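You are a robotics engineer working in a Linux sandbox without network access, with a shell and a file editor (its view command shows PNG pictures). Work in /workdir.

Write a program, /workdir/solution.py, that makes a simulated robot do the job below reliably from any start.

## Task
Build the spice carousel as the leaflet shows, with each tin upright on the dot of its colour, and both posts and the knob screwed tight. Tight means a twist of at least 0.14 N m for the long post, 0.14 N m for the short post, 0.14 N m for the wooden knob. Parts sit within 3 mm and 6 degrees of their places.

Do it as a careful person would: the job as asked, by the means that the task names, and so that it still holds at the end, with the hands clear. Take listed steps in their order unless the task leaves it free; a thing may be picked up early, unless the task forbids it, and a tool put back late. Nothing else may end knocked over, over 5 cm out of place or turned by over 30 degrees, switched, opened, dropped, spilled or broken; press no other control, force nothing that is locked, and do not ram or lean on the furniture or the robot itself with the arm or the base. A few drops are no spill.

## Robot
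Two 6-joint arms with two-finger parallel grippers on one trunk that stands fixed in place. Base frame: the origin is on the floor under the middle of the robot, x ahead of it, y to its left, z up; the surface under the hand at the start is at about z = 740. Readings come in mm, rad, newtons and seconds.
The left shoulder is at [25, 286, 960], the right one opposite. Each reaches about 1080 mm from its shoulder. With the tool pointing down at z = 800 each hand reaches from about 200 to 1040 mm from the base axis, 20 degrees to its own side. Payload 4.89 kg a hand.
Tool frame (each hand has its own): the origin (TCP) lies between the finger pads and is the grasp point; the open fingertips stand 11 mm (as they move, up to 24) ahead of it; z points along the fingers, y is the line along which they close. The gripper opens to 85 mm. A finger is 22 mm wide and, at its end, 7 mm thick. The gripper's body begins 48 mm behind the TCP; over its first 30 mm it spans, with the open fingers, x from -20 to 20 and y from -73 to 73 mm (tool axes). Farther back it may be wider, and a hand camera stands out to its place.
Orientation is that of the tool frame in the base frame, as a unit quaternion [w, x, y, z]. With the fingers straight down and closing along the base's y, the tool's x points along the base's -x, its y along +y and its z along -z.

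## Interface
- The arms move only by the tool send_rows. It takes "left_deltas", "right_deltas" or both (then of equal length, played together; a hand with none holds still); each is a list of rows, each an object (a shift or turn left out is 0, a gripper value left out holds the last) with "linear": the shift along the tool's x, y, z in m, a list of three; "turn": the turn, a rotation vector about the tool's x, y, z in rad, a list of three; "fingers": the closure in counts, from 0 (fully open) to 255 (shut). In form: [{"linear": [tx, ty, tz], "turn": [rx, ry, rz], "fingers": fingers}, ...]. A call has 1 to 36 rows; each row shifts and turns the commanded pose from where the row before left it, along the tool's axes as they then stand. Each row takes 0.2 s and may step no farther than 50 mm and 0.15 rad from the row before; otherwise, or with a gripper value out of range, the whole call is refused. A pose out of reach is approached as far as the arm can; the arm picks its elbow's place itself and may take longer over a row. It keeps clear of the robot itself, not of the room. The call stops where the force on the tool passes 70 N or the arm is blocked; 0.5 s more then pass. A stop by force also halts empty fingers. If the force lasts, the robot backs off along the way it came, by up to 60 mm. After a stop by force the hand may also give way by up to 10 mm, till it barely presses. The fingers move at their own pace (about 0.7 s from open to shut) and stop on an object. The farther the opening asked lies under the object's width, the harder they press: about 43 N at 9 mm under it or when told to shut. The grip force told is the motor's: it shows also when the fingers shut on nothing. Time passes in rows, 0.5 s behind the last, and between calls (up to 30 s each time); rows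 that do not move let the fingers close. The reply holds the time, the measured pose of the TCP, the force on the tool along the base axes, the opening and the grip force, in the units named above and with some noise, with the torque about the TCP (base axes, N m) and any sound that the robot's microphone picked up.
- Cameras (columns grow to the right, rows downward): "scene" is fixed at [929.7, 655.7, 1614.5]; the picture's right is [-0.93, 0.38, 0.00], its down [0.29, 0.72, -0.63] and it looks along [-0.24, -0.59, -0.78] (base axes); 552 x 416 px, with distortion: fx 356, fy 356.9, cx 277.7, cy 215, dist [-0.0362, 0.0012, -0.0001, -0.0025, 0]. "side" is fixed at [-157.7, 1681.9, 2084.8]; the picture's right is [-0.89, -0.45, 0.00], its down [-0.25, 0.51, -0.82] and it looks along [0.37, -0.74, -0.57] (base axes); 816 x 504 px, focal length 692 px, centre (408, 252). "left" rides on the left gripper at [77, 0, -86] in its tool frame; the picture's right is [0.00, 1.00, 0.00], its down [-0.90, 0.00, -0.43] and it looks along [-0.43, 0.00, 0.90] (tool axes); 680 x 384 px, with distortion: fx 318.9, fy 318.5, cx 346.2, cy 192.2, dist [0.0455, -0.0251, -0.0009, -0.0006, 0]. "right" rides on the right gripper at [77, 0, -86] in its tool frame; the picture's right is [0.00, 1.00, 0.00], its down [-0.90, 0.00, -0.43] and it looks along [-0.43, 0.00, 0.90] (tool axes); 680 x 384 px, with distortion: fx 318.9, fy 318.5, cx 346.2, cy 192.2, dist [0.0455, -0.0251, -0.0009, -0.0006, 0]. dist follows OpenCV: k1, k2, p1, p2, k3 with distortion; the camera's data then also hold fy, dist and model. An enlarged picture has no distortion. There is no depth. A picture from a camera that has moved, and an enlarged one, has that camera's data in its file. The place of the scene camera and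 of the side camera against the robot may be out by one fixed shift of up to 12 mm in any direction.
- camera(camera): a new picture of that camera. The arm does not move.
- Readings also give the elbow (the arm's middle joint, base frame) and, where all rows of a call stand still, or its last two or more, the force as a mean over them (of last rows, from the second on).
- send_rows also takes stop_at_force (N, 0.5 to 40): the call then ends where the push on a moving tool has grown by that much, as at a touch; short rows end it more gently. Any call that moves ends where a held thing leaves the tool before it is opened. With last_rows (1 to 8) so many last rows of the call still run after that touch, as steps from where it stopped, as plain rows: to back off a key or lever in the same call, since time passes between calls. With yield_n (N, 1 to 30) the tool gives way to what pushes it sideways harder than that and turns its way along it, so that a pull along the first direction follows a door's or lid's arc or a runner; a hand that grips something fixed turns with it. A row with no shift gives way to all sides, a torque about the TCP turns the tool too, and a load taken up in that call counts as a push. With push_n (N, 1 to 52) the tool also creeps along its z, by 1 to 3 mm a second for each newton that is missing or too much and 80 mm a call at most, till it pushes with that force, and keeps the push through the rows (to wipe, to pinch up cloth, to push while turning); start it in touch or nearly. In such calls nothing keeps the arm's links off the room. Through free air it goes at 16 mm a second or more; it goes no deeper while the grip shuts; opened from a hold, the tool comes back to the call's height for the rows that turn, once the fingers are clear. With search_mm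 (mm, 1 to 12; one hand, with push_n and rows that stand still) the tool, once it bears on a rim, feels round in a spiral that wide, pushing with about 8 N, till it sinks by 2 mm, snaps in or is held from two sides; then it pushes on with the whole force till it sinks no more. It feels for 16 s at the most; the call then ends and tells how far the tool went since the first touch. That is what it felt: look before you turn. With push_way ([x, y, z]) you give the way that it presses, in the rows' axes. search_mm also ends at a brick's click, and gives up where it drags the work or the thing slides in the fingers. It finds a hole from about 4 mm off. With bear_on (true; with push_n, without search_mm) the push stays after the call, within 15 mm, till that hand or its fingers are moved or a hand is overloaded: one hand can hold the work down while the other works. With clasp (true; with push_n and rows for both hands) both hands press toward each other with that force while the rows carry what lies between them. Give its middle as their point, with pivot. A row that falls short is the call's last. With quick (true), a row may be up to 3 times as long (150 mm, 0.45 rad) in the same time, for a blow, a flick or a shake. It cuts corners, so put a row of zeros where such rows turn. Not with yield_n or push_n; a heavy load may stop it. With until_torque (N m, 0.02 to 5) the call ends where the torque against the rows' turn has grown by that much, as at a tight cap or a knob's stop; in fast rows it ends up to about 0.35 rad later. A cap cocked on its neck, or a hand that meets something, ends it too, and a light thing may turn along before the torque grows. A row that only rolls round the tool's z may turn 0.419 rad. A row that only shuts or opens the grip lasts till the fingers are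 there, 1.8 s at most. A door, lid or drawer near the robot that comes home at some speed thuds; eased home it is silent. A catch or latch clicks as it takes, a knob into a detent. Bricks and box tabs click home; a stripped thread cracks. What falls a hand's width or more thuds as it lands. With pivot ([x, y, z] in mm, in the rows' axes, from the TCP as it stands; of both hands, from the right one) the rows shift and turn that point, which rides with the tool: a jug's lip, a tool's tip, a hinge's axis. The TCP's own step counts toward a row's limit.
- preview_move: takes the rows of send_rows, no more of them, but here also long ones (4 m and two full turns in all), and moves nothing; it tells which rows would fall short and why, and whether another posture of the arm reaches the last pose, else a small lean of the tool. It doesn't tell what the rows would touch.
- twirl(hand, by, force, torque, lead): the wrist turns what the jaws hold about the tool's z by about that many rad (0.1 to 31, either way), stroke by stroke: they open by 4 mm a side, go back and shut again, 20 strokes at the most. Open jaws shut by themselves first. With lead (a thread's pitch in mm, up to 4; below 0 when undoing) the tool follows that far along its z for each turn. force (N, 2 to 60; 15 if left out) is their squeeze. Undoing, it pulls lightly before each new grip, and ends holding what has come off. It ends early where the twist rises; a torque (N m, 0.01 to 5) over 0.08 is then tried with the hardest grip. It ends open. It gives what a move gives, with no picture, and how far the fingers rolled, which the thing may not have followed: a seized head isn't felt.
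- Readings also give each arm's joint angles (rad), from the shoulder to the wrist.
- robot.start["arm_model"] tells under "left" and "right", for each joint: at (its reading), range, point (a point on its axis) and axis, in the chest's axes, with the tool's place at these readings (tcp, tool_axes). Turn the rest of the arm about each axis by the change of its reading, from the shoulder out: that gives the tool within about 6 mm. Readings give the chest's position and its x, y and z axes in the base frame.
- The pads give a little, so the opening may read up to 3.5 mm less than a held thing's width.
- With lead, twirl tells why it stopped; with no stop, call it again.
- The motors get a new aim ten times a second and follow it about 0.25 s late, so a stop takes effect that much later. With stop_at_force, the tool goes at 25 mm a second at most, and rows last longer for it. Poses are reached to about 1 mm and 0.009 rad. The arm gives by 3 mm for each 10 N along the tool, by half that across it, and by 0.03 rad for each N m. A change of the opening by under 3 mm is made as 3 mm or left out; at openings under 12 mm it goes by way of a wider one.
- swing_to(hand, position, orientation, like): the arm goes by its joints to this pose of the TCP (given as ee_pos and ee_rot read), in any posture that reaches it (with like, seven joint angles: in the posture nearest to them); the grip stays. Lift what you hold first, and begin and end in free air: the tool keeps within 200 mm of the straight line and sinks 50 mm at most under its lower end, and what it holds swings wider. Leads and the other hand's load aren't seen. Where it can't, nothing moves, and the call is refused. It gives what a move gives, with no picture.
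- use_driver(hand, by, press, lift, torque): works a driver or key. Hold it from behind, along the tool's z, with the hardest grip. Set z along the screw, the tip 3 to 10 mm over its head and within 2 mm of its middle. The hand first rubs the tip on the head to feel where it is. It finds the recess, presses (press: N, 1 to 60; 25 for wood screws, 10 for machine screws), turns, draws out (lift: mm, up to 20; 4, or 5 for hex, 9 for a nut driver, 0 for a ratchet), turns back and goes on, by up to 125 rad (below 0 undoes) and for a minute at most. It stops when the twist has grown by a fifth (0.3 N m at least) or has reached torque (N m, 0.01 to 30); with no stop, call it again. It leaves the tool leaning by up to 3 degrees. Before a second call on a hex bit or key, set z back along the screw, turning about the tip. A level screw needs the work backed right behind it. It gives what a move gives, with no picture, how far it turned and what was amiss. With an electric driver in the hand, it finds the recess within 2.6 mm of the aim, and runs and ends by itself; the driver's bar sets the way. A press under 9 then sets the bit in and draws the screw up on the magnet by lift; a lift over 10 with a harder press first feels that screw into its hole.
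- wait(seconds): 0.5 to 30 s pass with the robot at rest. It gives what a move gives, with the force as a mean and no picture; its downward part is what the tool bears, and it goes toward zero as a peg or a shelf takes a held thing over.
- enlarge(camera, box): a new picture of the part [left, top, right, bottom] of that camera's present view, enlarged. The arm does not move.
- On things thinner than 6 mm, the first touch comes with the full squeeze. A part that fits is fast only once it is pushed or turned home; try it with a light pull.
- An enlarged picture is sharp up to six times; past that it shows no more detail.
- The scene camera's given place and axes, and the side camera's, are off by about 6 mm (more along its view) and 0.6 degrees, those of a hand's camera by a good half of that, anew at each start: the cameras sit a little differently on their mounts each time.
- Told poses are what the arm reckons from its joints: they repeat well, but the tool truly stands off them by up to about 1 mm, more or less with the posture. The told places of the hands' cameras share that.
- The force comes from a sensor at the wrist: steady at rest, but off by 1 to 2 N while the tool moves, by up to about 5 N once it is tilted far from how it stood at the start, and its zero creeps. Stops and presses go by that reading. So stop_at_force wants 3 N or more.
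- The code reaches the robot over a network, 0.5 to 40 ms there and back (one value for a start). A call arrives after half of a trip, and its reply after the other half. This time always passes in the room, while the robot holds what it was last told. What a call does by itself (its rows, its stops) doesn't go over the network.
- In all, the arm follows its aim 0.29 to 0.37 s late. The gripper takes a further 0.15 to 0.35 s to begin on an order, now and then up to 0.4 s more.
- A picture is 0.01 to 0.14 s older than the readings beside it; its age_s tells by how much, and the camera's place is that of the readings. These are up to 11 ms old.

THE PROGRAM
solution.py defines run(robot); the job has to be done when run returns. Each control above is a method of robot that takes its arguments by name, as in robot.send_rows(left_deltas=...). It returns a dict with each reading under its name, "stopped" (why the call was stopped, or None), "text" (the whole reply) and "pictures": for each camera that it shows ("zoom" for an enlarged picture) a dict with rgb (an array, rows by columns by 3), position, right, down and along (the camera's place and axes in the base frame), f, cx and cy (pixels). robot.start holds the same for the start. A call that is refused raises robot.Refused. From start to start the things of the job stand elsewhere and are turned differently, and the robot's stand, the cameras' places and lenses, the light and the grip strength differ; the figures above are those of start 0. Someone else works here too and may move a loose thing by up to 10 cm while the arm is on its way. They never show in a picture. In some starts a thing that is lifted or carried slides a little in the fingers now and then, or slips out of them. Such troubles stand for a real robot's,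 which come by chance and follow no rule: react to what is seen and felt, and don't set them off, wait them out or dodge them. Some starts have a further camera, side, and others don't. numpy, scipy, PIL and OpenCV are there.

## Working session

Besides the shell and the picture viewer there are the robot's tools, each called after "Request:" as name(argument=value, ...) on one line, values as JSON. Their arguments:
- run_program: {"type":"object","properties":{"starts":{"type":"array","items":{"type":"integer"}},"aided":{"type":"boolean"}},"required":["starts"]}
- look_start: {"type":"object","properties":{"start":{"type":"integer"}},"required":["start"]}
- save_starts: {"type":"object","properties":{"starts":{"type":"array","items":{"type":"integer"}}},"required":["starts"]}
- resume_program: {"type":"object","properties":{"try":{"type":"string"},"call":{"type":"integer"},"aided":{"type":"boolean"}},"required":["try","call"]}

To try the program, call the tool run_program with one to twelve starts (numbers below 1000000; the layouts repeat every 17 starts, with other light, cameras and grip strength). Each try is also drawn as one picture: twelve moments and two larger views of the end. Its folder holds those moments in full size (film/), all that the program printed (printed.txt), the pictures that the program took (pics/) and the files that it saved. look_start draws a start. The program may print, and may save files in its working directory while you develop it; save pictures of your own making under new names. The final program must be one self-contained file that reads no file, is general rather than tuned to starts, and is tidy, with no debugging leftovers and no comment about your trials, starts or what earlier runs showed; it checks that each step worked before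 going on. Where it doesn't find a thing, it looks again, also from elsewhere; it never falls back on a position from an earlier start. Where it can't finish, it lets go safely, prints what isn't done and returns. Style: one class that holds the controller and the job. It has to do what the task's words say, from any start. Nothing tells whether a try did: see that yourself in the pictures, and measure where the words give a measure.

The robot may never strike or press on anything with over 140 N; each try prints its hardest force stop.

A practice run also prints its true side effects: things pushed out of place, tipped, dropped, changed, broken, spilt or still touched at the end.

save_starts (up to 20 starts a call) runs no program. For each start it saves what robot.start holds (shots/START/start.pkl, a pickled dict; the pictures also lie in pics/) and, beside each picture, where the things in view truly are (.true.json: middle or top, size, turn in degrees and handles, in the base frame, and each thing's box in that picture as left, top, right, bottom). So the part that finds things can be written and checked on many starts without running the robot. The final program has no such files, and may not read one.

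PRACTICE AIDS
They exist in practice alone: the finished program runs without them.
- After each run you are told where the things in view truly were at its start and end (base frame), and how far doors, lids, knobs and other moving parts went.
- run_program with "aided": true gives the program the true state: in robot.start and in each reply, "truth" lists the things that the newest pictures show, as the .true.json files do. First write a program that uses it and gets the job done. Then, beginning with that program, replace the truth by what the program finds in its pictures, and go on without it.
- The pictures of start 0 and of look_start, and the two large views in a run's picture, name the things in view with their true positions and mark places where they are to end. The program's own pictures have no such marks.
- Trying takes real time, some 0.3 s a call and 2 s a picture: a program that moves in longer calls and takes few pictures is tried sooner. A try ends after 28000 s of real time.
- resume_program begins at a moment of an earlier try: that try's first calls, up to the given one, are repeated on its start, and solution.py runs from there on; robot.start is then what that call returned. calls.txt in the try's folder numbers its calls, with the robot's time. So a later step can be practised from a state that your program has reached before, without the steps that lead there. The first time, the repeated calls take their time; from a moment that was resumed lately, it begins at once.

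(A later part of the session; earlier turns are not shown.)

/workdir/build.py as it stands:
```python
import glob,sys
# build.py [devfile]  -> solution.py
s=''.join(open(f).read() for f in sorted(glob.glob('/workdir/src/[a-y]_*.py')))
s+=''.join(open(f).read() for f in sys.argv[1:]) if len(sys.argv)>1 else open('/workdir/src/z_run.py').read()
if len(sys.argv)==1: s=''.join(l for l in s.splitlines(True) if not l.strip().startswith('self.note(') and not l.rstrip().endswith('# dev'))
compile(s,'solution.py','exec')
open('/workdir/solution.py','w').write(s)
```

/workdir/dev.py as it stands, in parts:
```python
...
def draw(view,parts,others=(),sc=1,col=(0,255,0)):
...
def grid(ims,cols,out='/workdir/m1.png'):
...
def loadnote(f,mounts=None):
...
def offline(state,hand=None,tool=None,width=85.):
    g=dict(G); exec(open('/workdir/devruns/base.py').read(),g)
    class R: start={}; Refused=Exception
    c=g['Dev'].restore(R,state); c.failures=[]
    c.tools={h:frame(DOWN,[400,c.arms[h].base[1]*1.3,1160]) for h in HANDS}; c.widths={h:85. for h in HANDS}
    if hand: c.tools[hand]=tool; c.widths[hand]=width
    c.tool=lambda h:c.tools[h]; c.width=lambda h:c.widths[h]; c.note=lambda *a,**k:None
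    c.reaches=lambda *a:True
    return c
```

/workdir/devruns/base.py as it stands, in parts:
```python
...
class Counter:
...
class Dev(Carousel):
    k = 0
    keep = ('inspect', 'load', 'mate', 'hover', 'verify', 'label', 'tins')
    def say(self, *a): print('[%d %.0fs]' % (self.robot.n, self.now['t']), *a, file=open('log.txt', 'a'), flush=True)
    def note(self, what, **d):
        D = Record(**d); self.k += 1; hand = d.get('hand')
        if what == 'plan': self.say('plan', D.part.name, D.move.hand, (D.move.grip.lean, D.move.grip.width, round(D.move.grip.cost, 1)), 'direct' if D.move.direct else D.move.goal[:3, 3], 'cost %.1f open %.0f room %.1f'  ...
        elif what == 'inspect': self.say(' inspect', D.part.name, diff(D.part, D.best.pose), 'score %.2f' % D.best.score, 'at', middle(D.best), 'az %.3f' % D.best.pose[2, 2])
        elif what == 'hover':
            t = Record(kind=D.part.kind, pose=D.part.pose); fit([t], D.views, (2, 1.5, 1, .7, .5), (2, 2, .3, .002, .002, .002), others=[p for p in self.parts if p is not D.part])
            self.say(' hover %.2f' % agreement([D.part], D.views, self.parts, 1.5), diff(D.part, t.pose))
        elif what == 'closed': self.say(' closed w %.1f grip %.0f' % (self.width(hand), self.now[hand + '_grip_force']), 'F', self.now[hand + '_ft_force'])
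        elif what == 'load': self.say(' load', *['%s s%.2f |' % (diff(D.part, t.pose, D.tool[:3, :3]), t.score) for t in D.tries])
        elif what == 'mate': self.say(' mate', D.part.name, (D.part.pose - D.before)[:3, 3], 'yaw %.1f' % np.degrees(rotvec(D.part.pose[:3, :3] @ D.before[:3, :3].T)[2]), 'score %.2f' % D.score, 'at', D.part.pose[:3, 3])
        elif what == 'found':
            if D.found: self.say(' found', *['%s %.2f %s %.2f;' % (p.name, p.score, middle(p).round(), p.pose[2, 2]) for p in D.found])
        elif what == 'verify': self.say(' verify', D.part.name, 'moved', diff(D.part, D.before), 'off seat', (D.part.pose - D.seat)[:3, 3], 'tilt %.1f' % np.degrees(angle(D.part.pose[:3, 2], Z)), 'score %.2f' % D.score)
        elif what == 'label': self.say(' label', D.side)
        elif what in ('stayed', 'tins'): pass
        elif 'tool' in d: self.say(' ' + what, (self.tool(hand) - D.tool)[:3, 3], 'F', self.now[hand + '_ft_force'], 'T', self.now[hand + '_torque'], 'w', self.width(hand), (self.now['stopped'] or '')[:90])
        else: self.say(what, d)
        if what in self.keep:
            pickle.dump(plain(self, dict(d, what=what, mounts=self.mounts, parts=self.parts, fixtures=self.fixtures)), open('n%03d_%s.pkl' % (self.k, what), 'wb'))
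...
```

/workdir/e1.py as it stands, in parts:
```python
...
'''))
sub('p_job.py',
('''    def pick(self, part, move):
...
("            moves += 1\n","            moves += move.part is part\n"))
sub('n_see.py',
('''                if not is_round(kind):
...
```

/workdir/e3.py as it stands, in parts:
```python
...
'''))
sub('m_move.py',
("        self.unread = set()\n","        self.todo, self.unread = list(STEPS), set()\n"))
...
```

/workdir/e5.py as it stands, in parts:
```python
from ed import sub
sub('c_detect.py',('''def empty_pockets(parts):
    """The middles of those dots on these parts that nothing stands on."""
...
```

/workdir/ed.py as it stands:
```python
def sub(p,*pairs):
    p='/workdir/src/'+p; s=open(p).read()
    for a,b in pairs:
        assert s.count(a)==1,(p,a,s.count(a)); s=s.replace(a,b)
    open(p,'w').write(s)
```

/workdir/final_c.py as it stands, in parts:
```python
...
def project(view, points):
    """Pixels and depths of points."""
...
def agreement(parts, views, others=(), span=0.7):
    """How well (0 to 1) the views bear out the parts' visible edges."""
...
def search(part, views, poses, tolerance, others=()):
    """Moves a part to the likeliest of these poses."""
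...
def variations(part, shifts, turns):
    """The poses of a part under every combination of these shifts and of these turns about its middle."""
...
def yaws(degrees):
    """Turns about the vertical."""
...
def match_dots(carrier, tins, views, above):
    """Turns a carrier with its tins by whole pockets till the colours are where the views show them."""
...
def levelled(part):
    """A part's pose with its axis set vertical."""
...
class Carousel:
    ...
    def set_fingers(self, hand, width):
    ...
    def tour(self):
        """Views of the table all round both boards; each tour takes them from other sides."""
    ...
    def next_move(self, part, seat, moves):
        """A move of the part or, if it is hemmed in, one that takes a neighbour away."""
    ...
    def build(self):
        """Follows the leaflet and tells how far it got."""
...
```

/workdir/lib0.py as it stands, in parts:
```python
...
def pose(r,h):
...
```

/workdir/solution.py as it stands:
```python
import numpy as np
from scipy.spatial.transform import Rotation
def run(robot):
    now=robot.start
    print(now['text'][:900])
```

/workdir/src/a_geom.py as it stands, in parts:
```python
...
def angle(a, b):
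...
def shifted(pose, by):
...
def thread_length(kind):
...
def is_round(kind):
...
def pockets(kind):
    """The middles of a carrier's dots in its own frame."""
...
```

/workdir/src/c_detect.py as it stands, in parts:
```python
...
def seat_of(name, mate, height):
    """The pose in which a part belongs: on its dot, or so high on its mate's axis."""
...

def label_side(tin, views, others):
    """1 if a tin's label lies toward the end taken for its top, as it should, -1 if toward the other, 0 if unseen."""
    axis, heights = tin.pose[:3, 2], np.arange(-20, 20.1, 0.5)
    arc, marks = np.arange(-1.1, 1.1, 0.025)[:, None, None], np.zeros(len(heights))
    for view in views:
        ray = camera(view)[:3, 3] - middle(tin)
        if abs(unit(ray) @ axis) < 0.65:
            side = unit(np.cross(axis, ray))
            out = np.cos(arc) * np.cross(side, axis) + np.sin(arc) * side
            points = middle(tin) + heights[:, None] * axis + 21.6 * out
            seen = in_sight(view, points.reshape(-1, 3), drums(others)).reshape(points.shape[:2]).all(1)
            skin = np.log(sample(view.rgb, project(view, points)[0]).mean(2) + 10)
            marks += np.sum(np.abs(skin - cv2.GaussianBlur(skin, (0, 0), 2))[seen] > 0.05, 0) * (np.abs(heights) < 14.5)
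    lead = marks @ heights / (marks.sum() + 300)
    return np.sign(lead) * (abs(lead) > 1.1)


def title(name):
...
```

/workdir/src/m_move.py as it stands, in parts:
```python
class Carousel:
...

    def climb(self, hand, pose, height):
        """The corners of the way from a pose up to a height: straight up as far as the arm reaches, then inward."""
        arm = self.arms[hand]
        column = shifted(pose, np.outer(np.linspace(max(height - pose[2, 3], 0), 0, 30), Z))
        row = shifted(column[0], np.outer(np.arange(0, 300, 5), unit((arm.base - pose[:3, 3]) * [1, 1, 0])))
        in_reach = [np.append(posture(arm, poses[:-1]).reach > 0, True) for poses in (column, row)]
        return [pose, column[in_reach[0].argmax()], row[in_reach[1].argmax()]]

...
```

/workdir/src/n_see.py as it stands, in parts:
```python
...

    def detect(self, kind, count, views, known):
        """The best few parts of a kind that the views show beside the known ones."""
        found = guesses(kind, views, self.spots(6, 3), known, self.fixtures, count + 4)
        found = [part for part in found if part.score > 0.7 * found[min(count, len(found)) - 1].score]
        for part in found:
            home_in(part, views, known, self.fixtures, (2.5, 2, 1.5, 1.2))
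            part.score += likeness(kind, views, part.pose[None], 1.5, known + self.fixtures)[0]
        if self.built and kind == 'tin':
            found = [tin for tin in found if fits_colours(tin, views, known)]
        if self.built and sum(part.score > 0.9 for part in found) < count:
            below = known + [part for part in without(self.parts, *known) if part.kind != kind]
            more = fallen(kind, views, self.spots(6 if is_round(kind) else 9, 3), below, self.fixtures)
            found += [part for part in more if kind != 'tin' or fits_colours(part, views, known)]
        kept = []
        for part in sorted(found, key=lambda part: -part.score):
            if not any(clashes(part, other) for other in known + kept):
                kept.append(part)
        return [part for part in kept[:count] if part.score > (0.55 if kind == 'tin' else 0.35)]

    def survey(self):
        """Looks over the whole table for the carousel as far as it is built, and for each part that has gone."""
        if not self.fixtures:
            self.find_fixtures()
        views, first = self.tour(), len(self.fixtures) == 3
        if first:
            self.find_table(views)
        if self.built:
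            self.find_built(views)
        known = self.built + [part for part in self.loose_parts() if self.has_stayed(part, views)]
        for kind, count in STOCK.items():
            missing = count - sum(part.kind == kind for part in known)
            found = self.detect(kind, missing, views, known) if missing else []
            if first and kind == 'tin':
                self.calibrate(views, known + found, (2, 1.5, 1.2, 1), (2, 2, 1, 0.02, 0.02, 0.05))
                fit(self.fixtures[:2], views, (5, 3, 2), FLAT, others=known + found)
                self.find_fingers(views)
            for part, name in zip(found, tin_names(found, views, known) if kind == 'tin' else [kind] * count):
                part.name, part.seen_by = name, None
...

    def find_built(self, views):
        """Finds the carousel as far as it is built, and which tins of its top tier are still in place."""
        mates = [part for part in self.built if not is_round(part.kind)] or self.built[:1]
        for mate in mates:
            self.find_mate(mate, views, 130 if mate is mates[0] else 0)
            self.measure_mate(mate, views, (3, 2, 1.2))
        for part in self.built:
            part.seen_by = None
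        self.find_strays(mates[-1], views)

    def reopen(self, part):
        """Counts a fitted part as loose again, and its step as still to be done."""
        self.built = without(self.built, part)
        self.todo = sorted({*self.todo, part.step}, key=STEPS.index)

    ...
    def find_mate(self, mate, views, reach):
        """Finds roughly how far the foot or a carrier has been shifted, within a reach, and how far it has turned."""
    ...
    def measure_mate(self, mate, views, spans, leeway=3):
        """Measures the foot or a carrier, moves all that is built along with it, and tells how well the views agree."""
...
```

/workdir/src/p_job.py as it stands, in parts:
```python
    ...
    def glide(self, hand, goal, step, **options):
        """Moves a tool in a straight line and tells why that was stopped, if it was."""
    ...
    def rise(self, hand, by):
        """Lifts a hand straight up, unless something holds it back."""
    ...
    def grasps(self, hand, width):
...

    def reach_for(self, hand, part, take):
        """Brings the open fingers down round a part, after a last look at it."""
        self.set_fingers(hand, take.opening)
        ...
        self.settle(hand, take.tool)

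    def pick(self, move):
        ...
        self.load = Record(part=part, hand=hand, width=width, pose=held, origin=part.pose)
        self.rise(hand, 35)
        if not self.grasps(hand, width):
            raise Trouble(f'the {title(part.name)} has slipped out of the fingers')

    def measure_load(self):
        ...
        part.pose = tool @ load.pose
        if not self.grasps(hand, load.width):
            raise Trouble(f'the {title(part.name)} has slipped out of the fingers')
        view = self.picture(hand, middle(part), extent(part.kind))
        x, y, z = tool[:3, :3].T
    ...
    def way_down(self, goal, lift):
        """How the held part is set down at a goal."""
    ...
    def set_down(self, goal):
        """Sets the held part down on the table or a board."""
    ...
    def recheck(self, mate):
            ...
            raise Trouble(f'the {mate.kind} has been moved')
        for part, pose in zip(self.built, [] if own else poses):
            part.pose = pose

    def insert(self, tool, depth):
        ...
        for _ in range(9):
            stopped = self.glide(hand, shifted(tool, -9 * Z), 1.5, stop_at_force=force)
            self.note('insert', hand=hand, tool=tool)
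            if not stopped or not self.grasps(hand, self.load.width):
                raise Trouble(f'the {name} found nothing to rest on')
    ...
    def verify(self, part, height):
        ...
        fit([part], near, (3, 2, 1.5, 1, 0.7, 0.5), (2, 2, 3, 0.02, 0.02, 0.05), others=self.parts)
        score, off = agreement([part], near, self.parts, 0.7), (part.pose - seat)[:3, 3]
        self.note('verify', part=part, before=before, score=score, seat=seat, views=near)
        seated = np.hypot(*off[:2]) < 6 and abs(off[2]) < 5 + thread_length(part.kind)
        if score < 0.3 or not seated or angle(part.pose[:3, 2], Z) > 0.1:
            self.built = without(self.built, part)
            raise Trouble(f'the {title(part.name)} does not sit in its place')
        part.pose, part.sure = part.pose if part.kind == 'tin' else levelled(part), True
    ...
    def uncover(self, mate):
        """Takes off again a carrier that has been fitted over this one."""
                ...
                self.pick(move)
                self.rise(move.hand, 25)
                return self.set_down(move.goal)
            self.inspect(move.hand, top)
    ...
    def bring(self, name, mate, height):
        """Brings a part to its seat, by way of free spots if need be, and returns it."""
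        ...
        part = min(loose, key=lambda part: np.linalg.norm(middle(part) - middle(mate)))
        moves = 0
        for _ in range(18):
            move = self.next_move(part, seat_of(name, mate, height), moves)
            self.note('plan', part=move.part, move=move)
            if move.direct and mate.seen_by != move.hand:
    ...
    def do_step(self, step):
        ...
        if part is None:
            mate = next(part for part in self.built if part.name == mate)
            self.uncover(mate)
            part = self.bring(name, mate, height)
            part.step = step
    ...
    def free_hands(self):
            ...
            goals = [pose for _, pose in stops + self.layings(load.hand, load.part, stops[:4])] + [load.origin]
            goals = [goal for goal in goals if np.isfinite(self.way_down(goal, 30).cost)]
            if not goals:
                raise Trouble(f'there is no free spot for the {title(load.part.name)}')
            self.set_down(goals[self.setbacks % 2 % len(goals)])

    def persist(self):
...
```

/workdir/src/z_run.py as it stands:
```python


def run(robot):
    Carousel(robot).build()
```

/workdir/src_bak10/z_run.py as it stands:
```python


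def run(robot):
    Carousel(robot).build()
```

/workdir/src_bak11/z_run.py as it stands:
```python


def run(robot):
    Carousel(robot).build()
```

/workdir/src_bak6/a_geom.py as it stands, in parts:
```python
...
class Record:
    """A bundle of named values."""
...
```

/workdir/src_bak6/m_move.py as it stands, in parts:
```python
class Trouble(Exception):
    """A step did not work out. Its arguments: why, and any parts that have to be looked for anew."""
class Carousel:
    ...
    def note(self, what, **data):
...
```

```bash
cd /workdir && python - <<'E'
from ed import sub
sub('c_detect.py',('''def label_side(''','''def sits(part, seat, slack):
    """Whether a part is in its seat, at most so much too high; a screwed one may still stand on its thread."""
    off = (part.pose - seat)[:3, 3]
    return np.hypot(*off[:2]) < 6 and abs(off[2]) < slack + thread_length(part.kind) and part.pose[2, 2] > 0.995


def label_side('''))
sub('n_see.py',('''        kept = []
        for part in sorted(found''','''        kept = self.on_axis(kind, views, known)
        for part in sorted(found'''),
('''    def detect(self, kind, count, views, known):''','''    def on_axis(self, kind, views, known):
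        """A list with the part that is due, if it has left the fingers over the carousel's axis and come down there."""
        name, mate, height = step = self.todo[0]
        if kind != name or not self.built or any(part.step == step for part in self.built):
            return []
        part = Record(kind=kind, pose=seat_of(name, self.fitted(mate), height))
        turns = yaws([0] if is_round(kind) else range(0, 360 // len(pockets(kind)), 3))
        search(part, views, variations(part, np.outer(np.arange(0, HOLDS[kind].entry, 2), Z), turns), 1.8)
        fit([part], views, (3, 2, 1.5, 1.2), (2, 2, 3, 0.04, 0.04, 0.07), others=known)
        part.score = 2 * agreement([part], views, known, 1.2)
        self.note('axis', part=part, views=views, known=known, seat=seat_of(name, self.fitted(mate), height))
        return [part] if part.score > 0.8 else []

    def detect(self, kind, count, views, known):'''))
sub('m_move.py',('''    def climb(self''','''    def fitted(self, name):
        return next(part for part in self.built if part.name == name)

    def climb(self'''))
sub('p_job.py',
('''    def reach_for(''','''    def check_load(self):
        if not self.grasps(self.load.hand, self.load.width):
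            raise Trouble(f'the {title(self.load.part.name)} has slipped out of the fingers')

    def reach_for('''),
('''        self.rise(hand, 35)
        if not self.grasps(hand, width):
            raise Trouble(f'the {title(part.name)} has slipped out of the fingers')
''','''        self.rise(hand, max(35, HOLDS[part.kind].entry + 12))
        self.check_load()
'''),
('''        if not self.grasps(hand, load.width):
            raise Trouble(f'the {title(part.name)} has slipped out of the fingers')
''','''        self.check_load()
'''),
('''            stopped = self.glide(hand, shifted(tool, -9 * Z), 1.5, stop_at_force=force)
''','''            self.check_load()
            stopped = self.glide(hand, shifted(tool, -9 * Z), 1.5, stop_at_force=force)
            self.check_load()
'''),
('''            if not stopped or not self.grasps(hand, self.load.width):''','''            if not stopped:'''),
('''                self.rise(move.hand, 25)
''',''),
('''        score, off = agreement([part], near, self.parts, 0.7), (part.pose - seat)[:3, 3]
''','''        score = agreement([part], near, self.parts, 0.7)
'''),
('''        seated = np.hypot(*off[:2]) < 6 and abs(off[2]) < 5 + thread_length(part.kind)
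''',''),
('''score < 0.3 or not seated or angle(part.pose[:3, 2], Z) > 0.1:''','''score < 0.3 or not sits(part, seat, 5):'''),
('''        moves = 0
        for _ in range(18):''','''        if name not in TINTS and sits(part, seat_of(name, mate, height), 2):
            part.mate, part.sure = mate, False
            return part
        moves = 0
        for _ in range(18):'''),
('''            mate = next(part for part in self.built if part.name == mate)
            self.uncover(mate)
            part = self.bring(name, mate, height)''','''            self.uncover(self.fitted(mate))
            part = self.bring(name, self.fitted(mate), height)'''),
('''            goals = [goal for goal in goals if np.isfinite(self.way_down(goal, 30).cost)]
            if not goals:
                raise Trouble(f'there is no free spot for the {title(load.part.name)}')
            self.set_down(goals[self.setbacks % 2 % len(goals)])
''','''            # If the part has slid up between the fingers, their tips meet the table first.
            for above in (0, 4, 9):
                free = [goal for goal in shifted(np.array(goals), above * Z) if self.way_down(goal, 30).cost < np.inf]
                if free:
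                    return self.set_down(free[self.setbacks % 2 % len(free)])
            raise Trouble(f'there is no free spot for the {title(load.part.name)}')
'''))
E
python build.py && python lint.py; sed -n '/def free_hands/,/def persist/p' solution.py; sed -n '/def set_down/,/def recheck/p' solution.py; cat devruns/r4.py
```

```text
shadow .Carousel.tour aside
shadow .Carousel.find_lid aside
shadow .Carousel.layings aside
    def free_hands(self):
        """Sets down what a hand still holds, and lifts the hand clear."""
        load = self.load
        if load and not self.grasps(load.hand, load.width):
            self.parts = without(self.parts, load.part)
            self.load = load = None
        if self.busy:
            self.rise(self.busy, 70)
        if load:
            self.measure_load()
            stops = self.rests(load.part)[:12]
            goals = [pose for _, pose in stops + self.layings(load.hand, load.part, stops[:4])] + [load.origin]
            # If the part has slid up between the fingers, their tips meet the table first.
            for above in (0, 4, 9):
                free = [goal for goal in shifted(np.array(goals), above * Z) if self.way_down(goal, 30).cost < np.inf]
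                if free:
                    return self.set_down(free[self.setbacks % 2 % len(free)])
            raise Trouble(f'there is no free spot for the {title(load.part.name)}')

    def persist(self):
    def set_down(self, goal):
        """Sets the held part down on the table or a board."""
        hand = self.load.hand
        tool, opening = self.carry_over(goal, 30)
        if self.glide(hand, shifted(tool, 7 * Z), 3, stop_at_force=5):
            raise Trouble(f'there is something under the {title(self.load.part.name)}')
        self.glide(hand, shifted(tool, -6 * Z), 1, stop_at_force=4)
        self.let_go(opening, 35)

    def recheck(self, mate):
class Drop(Dev):
    dropped = set()
    def survey(self):
        super().survey()
        have = {p.name for p in self.parts}
        lost = [n for n in TINTS if n not in have]
        if lost and self.dropped:
            top = [p for p in self.built if not is_round(p.kind)][-1]
            hand = min(HANDS, key=lambda h: np.linalg.norm(self.arms[h].base - middle(top)))
            views = self.close_views(hand, top, whole=True)
            self.keep += ('fallen',)
            self.note('fallen', lost=lost, views=views, tour=self.last_tour, tool=self.tool(hand), hand=hand, built=self.built)
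            self.save('fallen')
            raise KeyError('lost')
    def tour(self):
        self.last_tour = super().tour()
        return self.last_tour
    def travel(self, hand, goal):
        load = self.load
        if load and load.part.kind == 'tin' and load.part.name not in self.dropped and len(self.built) >= self.first and np.linalg.norm((goal[:3, 3] - middle(self.built[0]))[:2]) < 110:
            self.dropped.add(load.part.name)
            way = self.route(hand, goal)
            d = np.linalg.norm((way[:, :3, 3] - middle(self.built[0]))[:, :2], axis=1)
            k = max(int(np.argmax(d < self.rng.uniform(70, 125))) + 0, 0)
            top = int(np.flatnonzero(way[:, 2, 3] > way[:, 2, 3].max() - 2)[-1])
            k = min(k, top) if d.min() < 125 and k else top
            way = way[:max(top, k) + 1]
            if len(way) > 34:
                cut = len(way) - 34; self.send(hand, way[:cut]); way = way[cut:]; k = max(k - cut, 0)
            rows = self.rows(hand, way); rows[hand + '_deltas'][k]['fingers'] = 0; rows[hand + '_deltas'] += [{}, {}]
            self.call('send_rows', **rows)
            self.say('DROP', load.part.name, 'at', way[k, :3, 3], 'row', k, len(way))
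            raise Trouble('dropped on purpose')
        return super().travel(hand, goal)
def run(robot):
    c = Drop(Counter(robot)); t = time.time()
    c.rng = np.random.default_rng(int(abs(robot.start['left_ee_pos'][0]) * 10 + robot.start['pictures']['left']['rgb'].sum() % 1000))
    c.last = 9; c.first = 5 + int(c.rng.integers(0, 3))
    try: c.build()
    except Exception: c.say(traceback.format_exc()[-200:])
    c.say('done', len(c.built), time.time() - t, time.process_time())
```

```bash
cd /workdir && python - <<'E'
s=open('devruns/base.py').read()
if "'axis'" not in s:
    s=s.replace("        elif what == 'label':","        elif what == 'axis': self.say(' axis', D.part.kind, 'score %.2f' % D.part.score, 'off', (D.part.pose - D.seat)[:3, 3], 'tilt %.1f' % np.degrees(angle(D.part.pose[:3, 2], Z)))\n        elif what == 'label':")
    s=s.replace("'label', 'tins')","'label', 'tins', 'axis')",1)
    open('devruns/base.py','w').write(s)
E
cat > devruns/r10.py <<'E'
class Sink(Dev):
    def do_step(self, step):
        if step[0] not in TINTS and step not in self.probed and self.probe:
            self.probed.add(step); self.say('ABSENT', step[0]); self.on_axis(step[0], self.tour(), self.parts)
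        super().do_step(step)
    def insert(self, tool, depth):
        load, step = self.load, self.todo[0]
        if step not in self.dropped and (load.part.kind != 'tin' or self.rng.random() < 0.2):
            self.dropped.add(step)
            up = HOLDS[load.part.kind].entry + self.rng.choice([14, 10, 6, 2, -3])
            self.glide(load.hand, shifted(tool, up * Z), 1.5, stop_at_force=5)
            self.set_fingers(load.hand, load.width + 6)
            self.say('DROP', load.part.name, 'from', up)
            raise Trouble('dropped on purpose')
        self.dropped.add(step)
        super().insert(tool, depth)
def run(robot):
    c = Sink(Counter(robot)); t = time.time(); c.dropped, c.probed = set(), set()
    c.rng = np.random.default_rng(int(abs(robot.start['left_ee_pos'][0]) * 10 + robot.start['pictures']['left']['rgb'].sum() % 1000))
    c.probe = c.rng.random() < 0.6
    try: c.build()
    except Exception: c.say(traceback.format_exc()[-600:])
    c.say('done', len(c.built), time.time() - t, time.process_time())
E
python build.py devruns/base.py devruns/r10.py; df -h /workdir | tail -1
```

```text
/dev/vda        252G   16G   66G  19% /
```

Request:
run_program(starts=[220,2,8,13], aided=false)

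```text
start 220: the program ran to its end; ended at 1248 s after 743 calls; force stops 0; side effects: none; picture: runs/044_start220/film.png
truly, at the start (base frame, mm): carousel foot middle [595.0, 50.0, 775.0], turned 52.0 degrees; bearing ring middle [788.0, 45.0, 746.0], turned 97.0 degrees; red spice tin middle [378.0, -274.0, 775.0], turned -149.0 degrees; yellow spice tin middle [531.0, -116.0, 784.0], turned 92.0 degrees; green spice tin middle [706.0, -119.0, 784.0], turned -90.0 degrees; blue spice tin middle [346.0, -162.0, 775.0], turned 39.0 degrees; orange spice tin middle [551.0, -448.0, 762.0], turned 177.0 degrees; purple spice tin middle [706.0, -193.0, 784.0], turned -90.0 degrees; white spice tin middle [806.0, -439.0, 762.0], turned -176.0 degrees; large carrier middle [819.0, 452.0, 762.0], turned -167.0 degrees; bearing ring middle [614.0, 485.0, 755.0], turned 170.0 degrees; pink spice tin middle [632.0, -267.0, 784.0], turned -90.0 degrees; teal spice tin middle [632.0, -119.0, 784.0], turned -90.0 degrees; brown spice tin middle [558.0, -292.0, 784.0], turned 13.0 degrees; grey spice tin middle [632.0, -193.0, 784.0], turned -90.0 degrees; beige spice tin middle [628.0, -438.0, 762.0], turned 178.0 degrees
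truly, at the end (base frame, mm): carousel foot middle [595.0, 50.0, 775.0], turned 52.0 degrees; bearing ring middle [595.0, 50.0, 764.0], turned 62.0 degrees; red spice tin middle [378.0, -274.0, 775.0], turned -149.0 degrees; yellow spice tin middle [531.0, -116.0, 784.0], turned 92.0 degrees; green spice tin middle [706.0, -119.0, 784.0], turned -90.0 degrees; blue spice tin middle [346.0, -162.0, 775.0], turned 39.0 degrees; orange spice tin middle [551.0, -448.0, 762.0], turned 177.0 degrees; purple spice tin middle [706.0, -193.0, 784.0], turned -90.0 degrees; white spice tin middle [806.0, -439.0, 762.0], turned -176.0 degrees; large carrier middle [595.0, 50.0, 783.0], turned 142.0 degrees; bearing ring middle [614.0, 485.0, 755.0], turned 170.0 degrees; pink spice tin middle [632.0, -267.0, 784.0], turned -90.0 degrees; teal spice tin middle [632.0, -119.0, 784.0], turned -90.0 degrees; brown spice tin middle [558.0, -292.0, 784.0], turned 13.0 degrees; grey spice tin middle [632.0, -193.0, 784.0], turned -90.0 degrees; beige spice tin middle [628.0, -438.0, 762.0], turned 178.0 degrees
Setback with the ring: dropped on purpose.
Setback with the large carrier: the left hand did not arrive: stopped in row 4 (left hand): the held thing left the tool; the commanded pose is now the measured one.
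Setback with the large carrier: dropped on purpose.
Setback with the large carrier: the large carrier is not in sight.
Setback with the large carrier: the large carrier is not in sight.
Setback with the large carrier: the foot is not where it was.
Setback with the large carrier: the foot is not where it was.
Setback with the large carrier: the foot is not where it was.
Stopped: the foot is not where it was. Not done: large carrier, long post, white tin, purple tin, orange tin, blue tin, green tin, yellow tin, red tin, ring, small carrier, short post, beige tin, grey tin, brown tin, teal tin, pink tin, knob

start 2: the program ran to its end; ended at 1164 s after 740 calls; force stops 0; side effects: none; picture: runs/044_start2/film.png
truly, at the start (base frame, mm): carousel foot middle [756.0, 120.0, 775.0], turned -105.0 degrees; bearing ring middle [874.0, 282.0, 755.0], turned 176.0 degrees; red spice tin middle [692.0, -270.0, 784.0], turned 16.0 degrees; yellow spice tin middle [708.0, -69.0, 784.0], turned -90.0 degrees; green spice tin middle [856.0, -69.0, 784.0], turned -90.0 degrees; blue spice tin middle [589.0, -135.0, 775.0], turned 24.0 degrees; orange spice tin middle [856.0, -217.0, 784.0], turned -90.0 degrees; purple spice tin middle [856.0, -143.0, 784.0], turned -90.0 degrees; white spice tin middle [751.0, -395.0, 762.0], turned -3.0 degrees; large carrier middle [965.0, 471.0, 762.0], turned 169.0 degrees; bearing ring middle [633.0, 536.0, 752.0], turned -158.0 degrees; pink spice tin middle [782.0, -217.0, 784.0], turned -90.0 degrees; teal spice tin middle [782.0, -69.0, 784.0], turned -90.0 degrees; brown spice tin middle [550.0, -283.0, 775.0], turned 56.0 degrees; grey spice tin middle [782.0, -143.0, 784.0], turned -90.0 degrees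; beige spice tin middle [875.0, -300.0, 784.0], turned 141.0 degrees
truly, at the end (base frame, mm): carousel foot middle [756.0, 120.0, 775.0], turned -105.0 degrees; bearing ring middle [756.0, 120.0, 764.0], turned 163.0 degrees; red spice tin middle [692.0, -270.0, 784.0], turned 16.0 degrees; yellow spice tin middle [708.0, -69.0, 784.0], turned -90.0 degrees; green spice tin middle [856.0, -69.0, 784.0], turned -90.0 degrees; blue spice tin middle [589.0, -135.0, 775.0], turned 24.0 degrees; orange spice tin middle [856.0, -217.0, 784.0], turned -90.0 degrees; purple spice tin middle [856.0, -143.0, 784.0], turned -90.0 degrees; white spice tin middle [751.0, -395.0, 762.0], turned -3.0 degrees; large carrier middle [755.0, 120.0, 783.0], turned 151.0 degrees; bearing ring middle [633.0, 536.0, 752.0], turned -158.0 degrees; pink spice tin middle [782.0, -217.0, 784.0], turned -90.0 degrees; teal spice tin middle [782.0, -69.0, 784.0], turned -90.0 degrees; brown spice tin middle [550.0, -283.0, 775.0], turned 56.0 degrees; grey spice tin middle [782.0, -143.0, 784.0], turned -90.0 degrees; beige spice tin middle [875.0, -300.0, 784.0], turned 141.0 degrees
Setback with the ring: dropped on purpose.
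Setback with the large carrier: dropped on purpose.
Setback with the large carrier: the foot is not where it was.
Setback with the large carrier: the foot is not where it was.
Setback with the large carrier: the foot is not where it was.
Setback with the large carrier: the foot is not where it was.
Setback with the large carrier: the foot is not where it was.
Setback with the large carrier: the foot is not where it was.
Stopped: the foot is not where it was. Not done: large carrier, long post, white tin, purple tin, orange tin, blue tin, green tin, yellow tin, red tin, ring, small carrier, short post, beige tin, grey tin, brown tin, teal tin, pink tin, knob

start 8: the program ran to its end; ended at 1098 s after 608 calls; force stops 0; side effects: none; picture: runs/044_start8/film.png
truly, at the start (base frame, mm): carousel foot middle [570.0, 9.0, 775.0], turned -137.0 degrees; bearing ring middle [674.0, 214.0, 755.0], turned -22.0 degrees; red spice tin middle [414.0, -253.0, 762.0], turned 89.0 degrees; yellow spice tin middle [508.0, -169.0, 784.0], turned -90.0 degrees; green spice tin middle [656.0, -169.0, 784.0], turned -90.0 degrees; blue spice tin middle [310.0, -254.0, 775.0], turned 95.0 degrees; orange spice tin middle [763.0, -251.0, 784.0], turned -94.0 degrees; purple spice tin middle [692.0, -235.0, 784.0], turned 178.0 degrees; white spice tin middle [582.0, -391.0, 784.0], turned -90.0 degrees; large carrier middle [686.0, 378.0, 762.0], turned -90.0 degrees; bearing ring middle [382.0, 219.0, 746.0], turned -42.0 degrees; pink spice tin middle [582.0, -317.0, 784.0], turned -90.0 degrees; teal spice tin middle [586.0, -146.0, 784.0], turned -91.0 degrees; brown spice tin middle [513.0, -361.0, 784.0], turned -18.0 degrees; grey spice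 tin middle [582.0, -243.0, 784.0], turned -90.0 degrees; beige spice tin middle [666.0, -417.0, 784.0], turned 148.0 degrees
truly, at the end (base frame, mm): carousel foot middle [570.0, 9.0, 775.0], turned -137.0 degrees; bearing ring middle [570.0, 9.0, 764.0], turned -46.0 degrees; red spice tin middle [414.0, -253.0, 762.0], turned 89.0 degrees; yellow spice tin middle [508.0, -169.0, 784.0], turned -90.0 degrees; green spice tin middle [656.0, -169.0, 784.0], turned -90.0 degrees; blue spice tin middle [310.0, -254.0, 775.0], turned 95.0 degrees; orange spice tin middle [763.0, -251.0, 784.0], turned -94.0 degrees; purple spice tin middle [692.0, -235.0, 784.0], turned 178.0 degrees; white spice tin middle [582.0, -391.0, 784.0], turned -90.0 degrees; large carrier middle [570.0, 9.0, 783.0], turned -128.0 degrees; bearing ring middle [382.0, 219.0, 746.0], turned -42.0 degrees; pink spice tin middle [582.0, -317.0, 784.0], turned -90.0 degrees; teal spice tin middle [586.0, -146.0, 784.0], turned -91.0 degrees; brown spice tin middle [513.0, -361.0, 784.0], turned -18.0 degrees; grey spice tin middle [582.0, -243.0, 784.0], turned -90.0 degrees; beige spice tin middle [666.0, -417.0, 784.0], turned 148.0 degrees
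Setback with the ring: dropped on purpose.
Setback with the large carrier: dropped on purpose.
Setback with the large carrier: the large carrier is not in sight.
Setback with the large carrier: the large carrier is not in sight.
Setback with the large carrier: the foot is not where it was.
Setback with the large carrier: the foot is not where it was.
Setback with the large carrier: the foot is not where it was.
Setback with the large carrier: the foot is not where it was.
Stopped: the foot is not where it was. Not done: large carrier, long post, white tin, purple tin, orange tin, blue tin, green tin, yellow tin, red tin, ring, small carrier, short post, beige tin, grey tin, brown tin, teal tin, pink tin, knob

start 13: the program ran to its end; ended at 1247 s after 693 calls; force stops 0; side effects: none; picture: runs/044_start13/film.png
truly, at the start (base frame, mm): carousel foot middle [616.0, 142.0, 775.0], turned -85.0 degrees; bearing ring middle [679.0, 305.0, 755.0], turned 105.0 degrees; red spice tin middle [346.0, -99.0, 775.0], turned -26.0 degrees; yellow spice tin middle [508.0, -69.0, 784.0], turned -90.0 degrees; green spice tin middle [656.0, -69.0, 784.0], turned -90.0 degrees; blue spice tin middle [488.0, -171.0, 784.0], turned -64.0 degrees; orange spice tin middle [656.0, -217.0, 784.0], turned -90.0 degrees; purple spice tin middle [721.0, -143.0, 784.0], turned 97.0 degrees; white spice tin middle [582.0, -291.0, 784.0], turned -90.0 degrees; large carrier middle [686.0, 478.0, 762.0], turned -90.0 degrees; bearing ring middle [486.0, 529.0, 755.0], turned 145.0 degrees; pink spice tin middle [582.0, -217.0, 784.0], turned -90.0 degrees; teal spice tin middle [581.0, -56.0, 784.0], turned -28.0 degrees; brown spice tin middle [381.0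, -257.0, 775.0], turned 165.0 degrees; grey spice tin middle [582.0, -143.0, 784.0], turned -90.0 degrees; beige spice tin middle [656.0, -291.0, 784.0], turned -90.0 degrees
truly, at the end (base frame, mm): carousel foot middle [616.0, 142.0, 775.0], turned -85.0 degrees; bearing ring middle [616.0, 142.0, 764.0], turned 86.0 degrees; red spice tin middle [346.0, -99.0, 775.0], turned -26.0 degrees; yellow spice tin middle [508.0, -69.0, 784.0], turned -90.0 degrees; green spice tin middle [656.0, -69.0, 784.0], turned -90.0 degrees; blue spice tin middle [488.0, -171.0, 784.0], turned -64.0 degrees; orange spice tin middle [656.0, -217.0, 784.0], turned -90.0 degrees; purple spice tin middle [721.0, -143.0, 784.0], turned 97.0 degrees; white spice tin middle [582.0, -291.0, 784.0], turned -90.0 degrees; large carrier middle [616.0, 142.0, 783.0], turned -129.0 degrees; bearing ring middle [486.0, 529.0, 755.0], turned 145.0 degrees; pink spice tin middle [582.0, -217.0, 784.0], turned -90.0 degrees; teal spice tin middle [581.0, -56.0, 784.0], turned -28.0 degrees; brown spice tin middle [381.0, -257.0, 775.0], turned 165.0 degrees; grey spice tin middle [582.0, -143.0, 784.0], turned -90.0 degrees; beige spice tin middle [656.0, -291.0, 784.0], turned -90.0 degrees
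Setback with the ring: dropped on purpose.
Setback with the large carrier: dropped on purpose.
Setback with the large carrier: the large carrier is not in sight.
Setback with the large carrier: the large carrier is not in sight.
Setback with the large carrier: the large carrier is not in sight.
Setback with the large carrier: the large carrier is not in sight.
Setback with the large carrier: the large carrier is not in sight.
Setback with the large carrier: the large carrier is not in sight.
Stopped: the large carrier is not in sight. Not done: large carrier, long post, white tin, purple tin, orange tin, blue tin, green tin, yellow tin, red tin, ring, small carrier, short post, beige tin, grey tin, brown tin, teal tin, pink tin, knob
```

```bash
cd /workdir && cp final_c.py solution.py; for s in 220 2 8 13; do echo == $s; grep -h "axis\|DROP\|ABSENT\|found\|trouble" runs/044_start$s/log.txt | grep -v "found .*found\|white\|red " | cut -c1-150 | awk '/ABSENT|DROP/{p=1} p' | head -14; done
```

```text
== 220
[76 126s] ABSENT ring
[132 200s]  axis ring score 0.17 off [ 0.77 -0.81 29.86] tilt 0.4
[166 259s] DROP ring from 57
[166 259s] trouble {'why': 'dropped on purpose'}
[226 346s]  axis ring score 1.65 off [ 0.48 -0.21  0.69] tilt 1.5
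[226 346s]  found ring 1.65 [595.  50. 764.] 1.00;
[236 392s] ABSENT large carrier
[294 474s]  axis large carrier score 0.13 off [ 0.44 -0.36 33.74] tilt 1.1
[374 595s]  axis large carrier score 0.15 off [-0.18 -0.22 38.26] tilt 0.7
[374 595s]  found large carrier 1.20 [819. 450. 762.] 1.00;
[412 670s] DROP large carrier from 53
[412 670s] trouble {'why': 'dropped on purpose'}
[472 758s]  axis large carrier score 0.29 off [ 0.57  0.27 17.78] tilt 0.1
[476 794s] trouble {'why': 'the large carrier is not in sight'}
== 2
[76 126s] ABSENT ring
[132 199s]  axis ring score 0.18 off [-0.15  0.53 31.92] tilt 0.3
[166 254s] DROP ring from 61
[166 254s] trouble {'why': 'dropped on purpose'}
[226 339s]  axis ring score 1.57 off [ 0.81 -0.21  1.1 ] tilt 2.3
[226 339s]  found ring 1.57 [756. 119. 764.] 1.00;
[236 384s] ABSENT large carrier
[294 464s]  axis large carrier score 0.15 off [-0.49  0.7  37.54] tilt 0.8
[322 511s] DROP large carrier from 53
[322 511s] trouble {'why': 'dropped on purpose'}
[382 596s]  axis large carrier score 0.29 off [-0.08 -0.74 32.39] tilt 0.7
[382 596s]  found large carrier 0.61 [753. 118. 791.] 0.98;
[392 645s] trouble {'why': 'the foot is not where it was'}
[459 741s] trouble {'why': 'the foot is not where it was'}
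== 8
[110 192s] DROP ring from 57
[110 192s] trouble {'why': 'dropped on purpose'}
[170 279s]  axis ring score 1.43 off [0.4  0.34 1.1 ] tilt 2.0
[170 279s]  found ring 1.43 [570.  10. 764.] 1.00;
[170 279s]  found long post 0.51 [ 738. -179.  817.] 1.00;
[208 377s] DROP large carrier from 36
[208 377s] trouble {'why': 'dropped on purpose'}
[268 466s]  axis large carrier score 0.20 off [ 0.62  0.2  20.22] tilt 0.5
[272 503s] trouble {'why': 'the large carrier is not in sight'}
[328 579s]  axis large carrier score 0.23 off [ 0.77 -0.41 -0.75] tilt 1.0
[332 617s] trouble {'why': 'the large carrier is not in sight'}
[388 692s]  axis large carrier score 0.25 off [ 0.53  0.71 32.01] tilt 0.4
[388 692s]  found large carrier 0.78 [569.   9. 788.] 1.00;
[388 692s]  found long post 0.49 [ 738. -179.  813.] 1.00;
== 13
[76 130s] ABSENT ring
[132 208s]  axis ring score 0.18 off [ 0.21  1.2  44.47] tilt 0.8
[166 267s] DROP ring from 57
[166 267s] trouble {'why': 'dropped on purpose'}
[227 358s]  axis ring score 1.66 off [ 0.47 -0.19  0.56] tilt 1.7
[227 358s]  found ring 1.66 [617. 142. 764.] 1.00;
[237 404s] ABSENT large carrier
[295 488s]  axis large carrier score 0.17 off [-0.57  0.19 -0.43] tilt 0.8
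[323 538s] DROP large carrier from 45
[323 538s] trouble {'why': 'dropped on purpose'}
[383 628s]  axis large carrier score 0.31 off [ 0.54  0.19 28.29] tilt 1.3
[387 666s] trouble {'why': 'the large carrier is not in sight'}
[444 746s]  axis large carrier score 0.25 off [ 0.46 -1.16 26.75] tilt 1.8
[448 782s] trouble {'why': 'the large carrier is not in sight'}
```

```bash
cd /workdir && cat > t53.py <<'E'
from dev import *
import sys
ims=[]
for s in (220,2,8,13):
    fs=sorted(glob.glob(f'runs/044_start{s}/n*_axis.pkl'))
    log=open(f'runs/044_start{s}/log.txt').read()
    k=log[:log.index('DROP large')].count(' axis ')
    n=loadnote(fs[k]); print(s,fs[k],[(p.kind,p.pose[:3,3]) for p in n.known if p.kind in('foot','ring')],n.seat[:3,3])
    vs=sorted(n.views,key=lambda v:np.linalg.norm(project(v,n.seat[:3,3])[0]-v.centre)+1e4*(project(v,n.seat[:3,3])[1]<0))[:3]
    for v in vs:
        im=draw(v,[n.part]); u=project(v,n.seat[:3,3])[0].astype(int); im=cv2.copyMakeBorder(im,200,200,200,200,0)[u[1]+70:u[1]+330,u[0]+50:u[0]+350]; ims.append(im)
grid(ims,6)
E
export OMP_NUM_THREADS=1 OPENBLAS_NUM_THREADS=1; python t53.py
```

```text
220 runs/044_start220/n058_axis.pkl [('foot', array([575.89,  58.72, 738.99])), ('ring', array([576.09,  58.76, 756.99])), ('ring', array([614.32, 484.89, 748.37]))] [575.89  58.72 768.99]
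2 runs/044_start2/n041_axis.pkl [('foot', array([734.49, 114.6 , 738.91])), ('ring', array([735.18, 114.59, 756.95])), ('ring', array([634.29, 535.02, 745.27]))] [734.49 114.6  768.91]
8 runs/044_start8/n039_axis.pkl [('foot', array([520.47, -15.74, 738.7 ])), ('ring', array([520.86, -15.71, 756.75])), ('ring', array([382.28, 220.22, 739.76]))] [520.47 -15.74 768.7 ]
13 runs/044_start13/n041_axis.pkl [('foot', array([595.93, 132.59, 739.94])), ('ring', array([596.21, 132.49, 758.09])), ('ring', array([485.9 , 529.03, 748.33]))] [595.93 132.59 769.94]
```

View /workdir/m1.png

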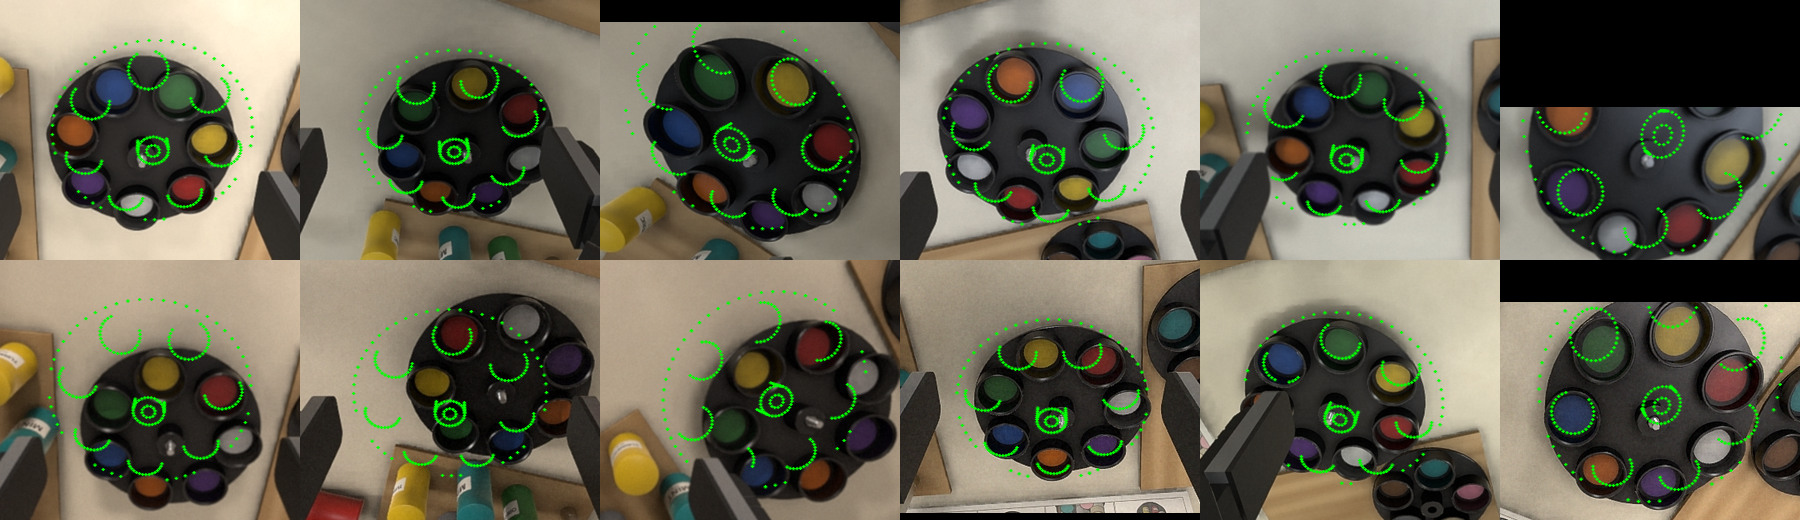

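```bash
cd /workdir && python - <<'E'
from ed import sub
import re
s=open('src/n_see.py').read()
a=s.index('    def on_axis('); b=s.index('    def detect(')
open('src/n_see.py','w').write(s[:a]+s[b:])
sub('n_see.py',('''        kept = self.on_axis(kind, views, known)
''','''        kept = []
'''),
('''        if self.built:
            self.find_built(views)
''','''        if self.built:
            self.find_due(views)
            self.find_built(views)
'''),
('''    def find_built(self, views):''','''    def find_due(self, views):
        """Looks on the carousel's axis for the part that is due, where it comes down if it slips as it is fitted."""
        name, mate, height = step = self.todo[0]
        missing = sum(part.kind == name for part in self.parts) < STOCK.get(name, 0)
        if not missing or any(part.step == step for part in self.built):
            return
        seat = seat_of(name, self.fitted(mate), height)
        part = Record(kind=name, name=name, pose=seat, mate=self.fitted(mate), step=step, sure=False, seen_by=None)
        turns = yaws([0] if is_round(name) else range(0, 360 // len(pockets(name)), 3))
        search(part, views, variations(part, np.outer(np.arange(0, HOLDS[name].entry, 2), Z), turns), 1.8)
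        fit([part], views, (3, 2, 1.5, 1.2), (2, 2, 3, 0.03, 0.03, 0.07), others=self.parts)
        part.score = agreement([part], views, self.parts, 1.2)
        self.note('axis', part=part, views=views, seat=seat)
        if part.score > 0.4:
            if not is_round(name):
                match_dots(part, [], views, [])
            self.parts = self.parts + [part]
            if sits(part, seat, 2.5):
                part.pose = levelled(part)
                self.built.append(part)

    def find_built(self, views):'''),
('''        for mate in mates:
            self.find_mate(mate, views, 130 if mate is mates[0] else 0)
            self.measure_mate(mate, views, (3, 2, 1.2))
''','''        for mate in mates:
            poses = [part.pose for part in self.built]
            self.find_mate(mate, views, 130 if mate is mates[0] else 0)
            score = self.measure_mate(mate, views, (3, 2, 1.2))
            self.note('built', mate=mate.kind, score=round(score, 2), moved=(mate.pose - poses[[p is mate for p in self.built].index(True)])[:3, 3])
            if score < 0.25:
                self.put_back(poses)
'''),
('''    def reopen(self''','''    def put_back(self, poses):
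        """Discards a measurement of what is built."""
        for part, pose in zip(self.built, poses):
            part.pose = pose

    def reopen(self'''))
sub('p_job.py',
('''        for part, pose in zip(self.built, [] if own else poses):
            part.pose = pose
''','''        if not own:
            self.put_back(poses)
'''),
('''        if name not in TINTS and sits(part, seat_of(name, mate, height), 2):
            part.mate, part.sure = mate, False
            return part
''',''),
('''            move = self.next_move(part, seat_of(name, mate, height), moves)
''','''            hides_mate = not is_round(part.kind) and np.linalg.norm((part.pose - mate.pose)[:2, 3]) < 100
            move = self.next_move(part, None if hides_mate else seat_of(name, mate, height), moves)
'''),
('''does not sit in its place')''','''does not sit in its place', part)'''))
E
sed -i "s/self.say('ABSENT', step\[0\]); self.on_axis(step\[0\], self.tour(), self.parts)/self.say('ABSENT', step[0]); keep, built = self.parts, list(self.built); self.parts = [p for p in keep if p.kind != step[0] or any(p is q for q in built)]; self.find_due(self.tour()); self.parts, self.built = keep, built/" devruns/r10.py
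python build.py && python lint.py; grep -n "^def fit" -A32 solution.py | head -70
```

```text
shadow .Carousel.tour aside
shadow .Carousel.find_lid aside
shadow .Carousel.layings aside
395:def fit(parts, views, spans, leeway, axes=np.eye(3), others=(), mount=None, joined=False):
396-    """Moves the parts till their edges lie on those in the views.
397-
398-    spans: the search width (mm) of each round; leeway: how far a part may be off along and about the axes;
399-    mount: a camera correction to be fitted together with them; joined: they move as one body.
400-    """
401-    slots = [0 if joined else index for index in range(len(parts))]
402-    count = 6 * (slots[-1] + 1)
403-    prior = np.concatenate([np.tile(leeway, count // 6), [5, 5, 7, 0.012, 0.012, 0.012]]) ** -2.0
404-    moved = np.zeros(count + 6)
405-    moved[count:] = 0 if mount is None else mount
406-    for span in spans:
407-        blocks, centres = [], [middle(part) for part in parts]
408-        for slot, part in zip(slots, parts):
409-            for view in views:
410-                edges = edges_of(part, view, others)
411-                if len(edges.points) < 6:
412-                    continue
413-                offset, strength = match(view, edges, span)
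414-                eye = camera(view)
415-                local = (edges.points - eye[:3, 3]) @ eye[:3, :3]
416-                pull = np.column_stack([edges.normals, -np.sum(edges.normals * local[:, :2], 1) / local[:, 2]])
417-                world = pull @ eye[:3, :3].T
418-                rows = np.zeros((len(offset), count + 6))
419-                lever = np.cross(edges.points - centres[slot], world)
420-                rows[:, 6 * slot:6 * slot + 6] = np.hstack([world @ axes, lever @ axes])
421-                if view.mount is mount:
422-                    rows[:, count:] = -np.hstack([pull, np.cross(local, pull)])
423-                blur = np.hypot(0.5 * edges.scale, 0.12)
424-                blocks.append((rows, offset * edges.scale, strength / blur ** 2 / 4, np.maximum(blur, span / 3)))
425-        if not blocks:
426-            return
427-        rows, miss, weight, width = (np.concatenate(column) for column in zip(*blocks))
--
757:def fits_colours(tin, views, known):
758-    """Whether a tin has one of the colours that the known parts leave over."""
759-    return any(colour_gap(tin_shade(tin, views, known), colour) < 0.4 for colour in spare_colours(known))
760-
761-
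762-def tin_names(tins, views, known):
763-    """The colours of some tins, out of those that the known parts leave over."""
764-    colours = spare_colours(known)
765-    shades = [tin_shade(tin, views, known + tins) for tin in tins]
766-    gaps = np.reshape([[colour_gap(seen, colour) for colour in colours] for seen in shades], (len(tins), len(colours)))
767-    return [colours[index] for index in linear_sum_assignment(gaps)[1]]
768-
769-
770-def dot_gaps(carrier, tins, views, above):
771-    """For each pocket of a carrier: how unlike its dot, or the tin in it, is to the colour that belongs there."""
772-    gaps, filled = [], [tin.name for tin in tins]
773-    for colour, centre in zip(SHAPES[carrier.kind].colours, apply(carrier.pose, pockets(carrier.kind))):
774-        points = circle(centre + length('tin') * (colour in filled) * Z, 8, 8)[0]
775-        gaps.append(colour_gap(shade(views, points, Z, drums(tins + above)), colour))
776-    return np.array(gaps)
777-
778-
779-def carry(parts, move):
780-    for part in parts:
781-        part.pose = move @ part.pose
782-
783-
784-def about(pose, by):
785-    """The move that turns things by an angle about the z axis of a pose."""
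786-    return pose @ frame(turn(by * Z), 0 * Z) @ np.linalg.inv(pose)
787-
788-
789-def match_dots(carrier, tins, views, above):
```

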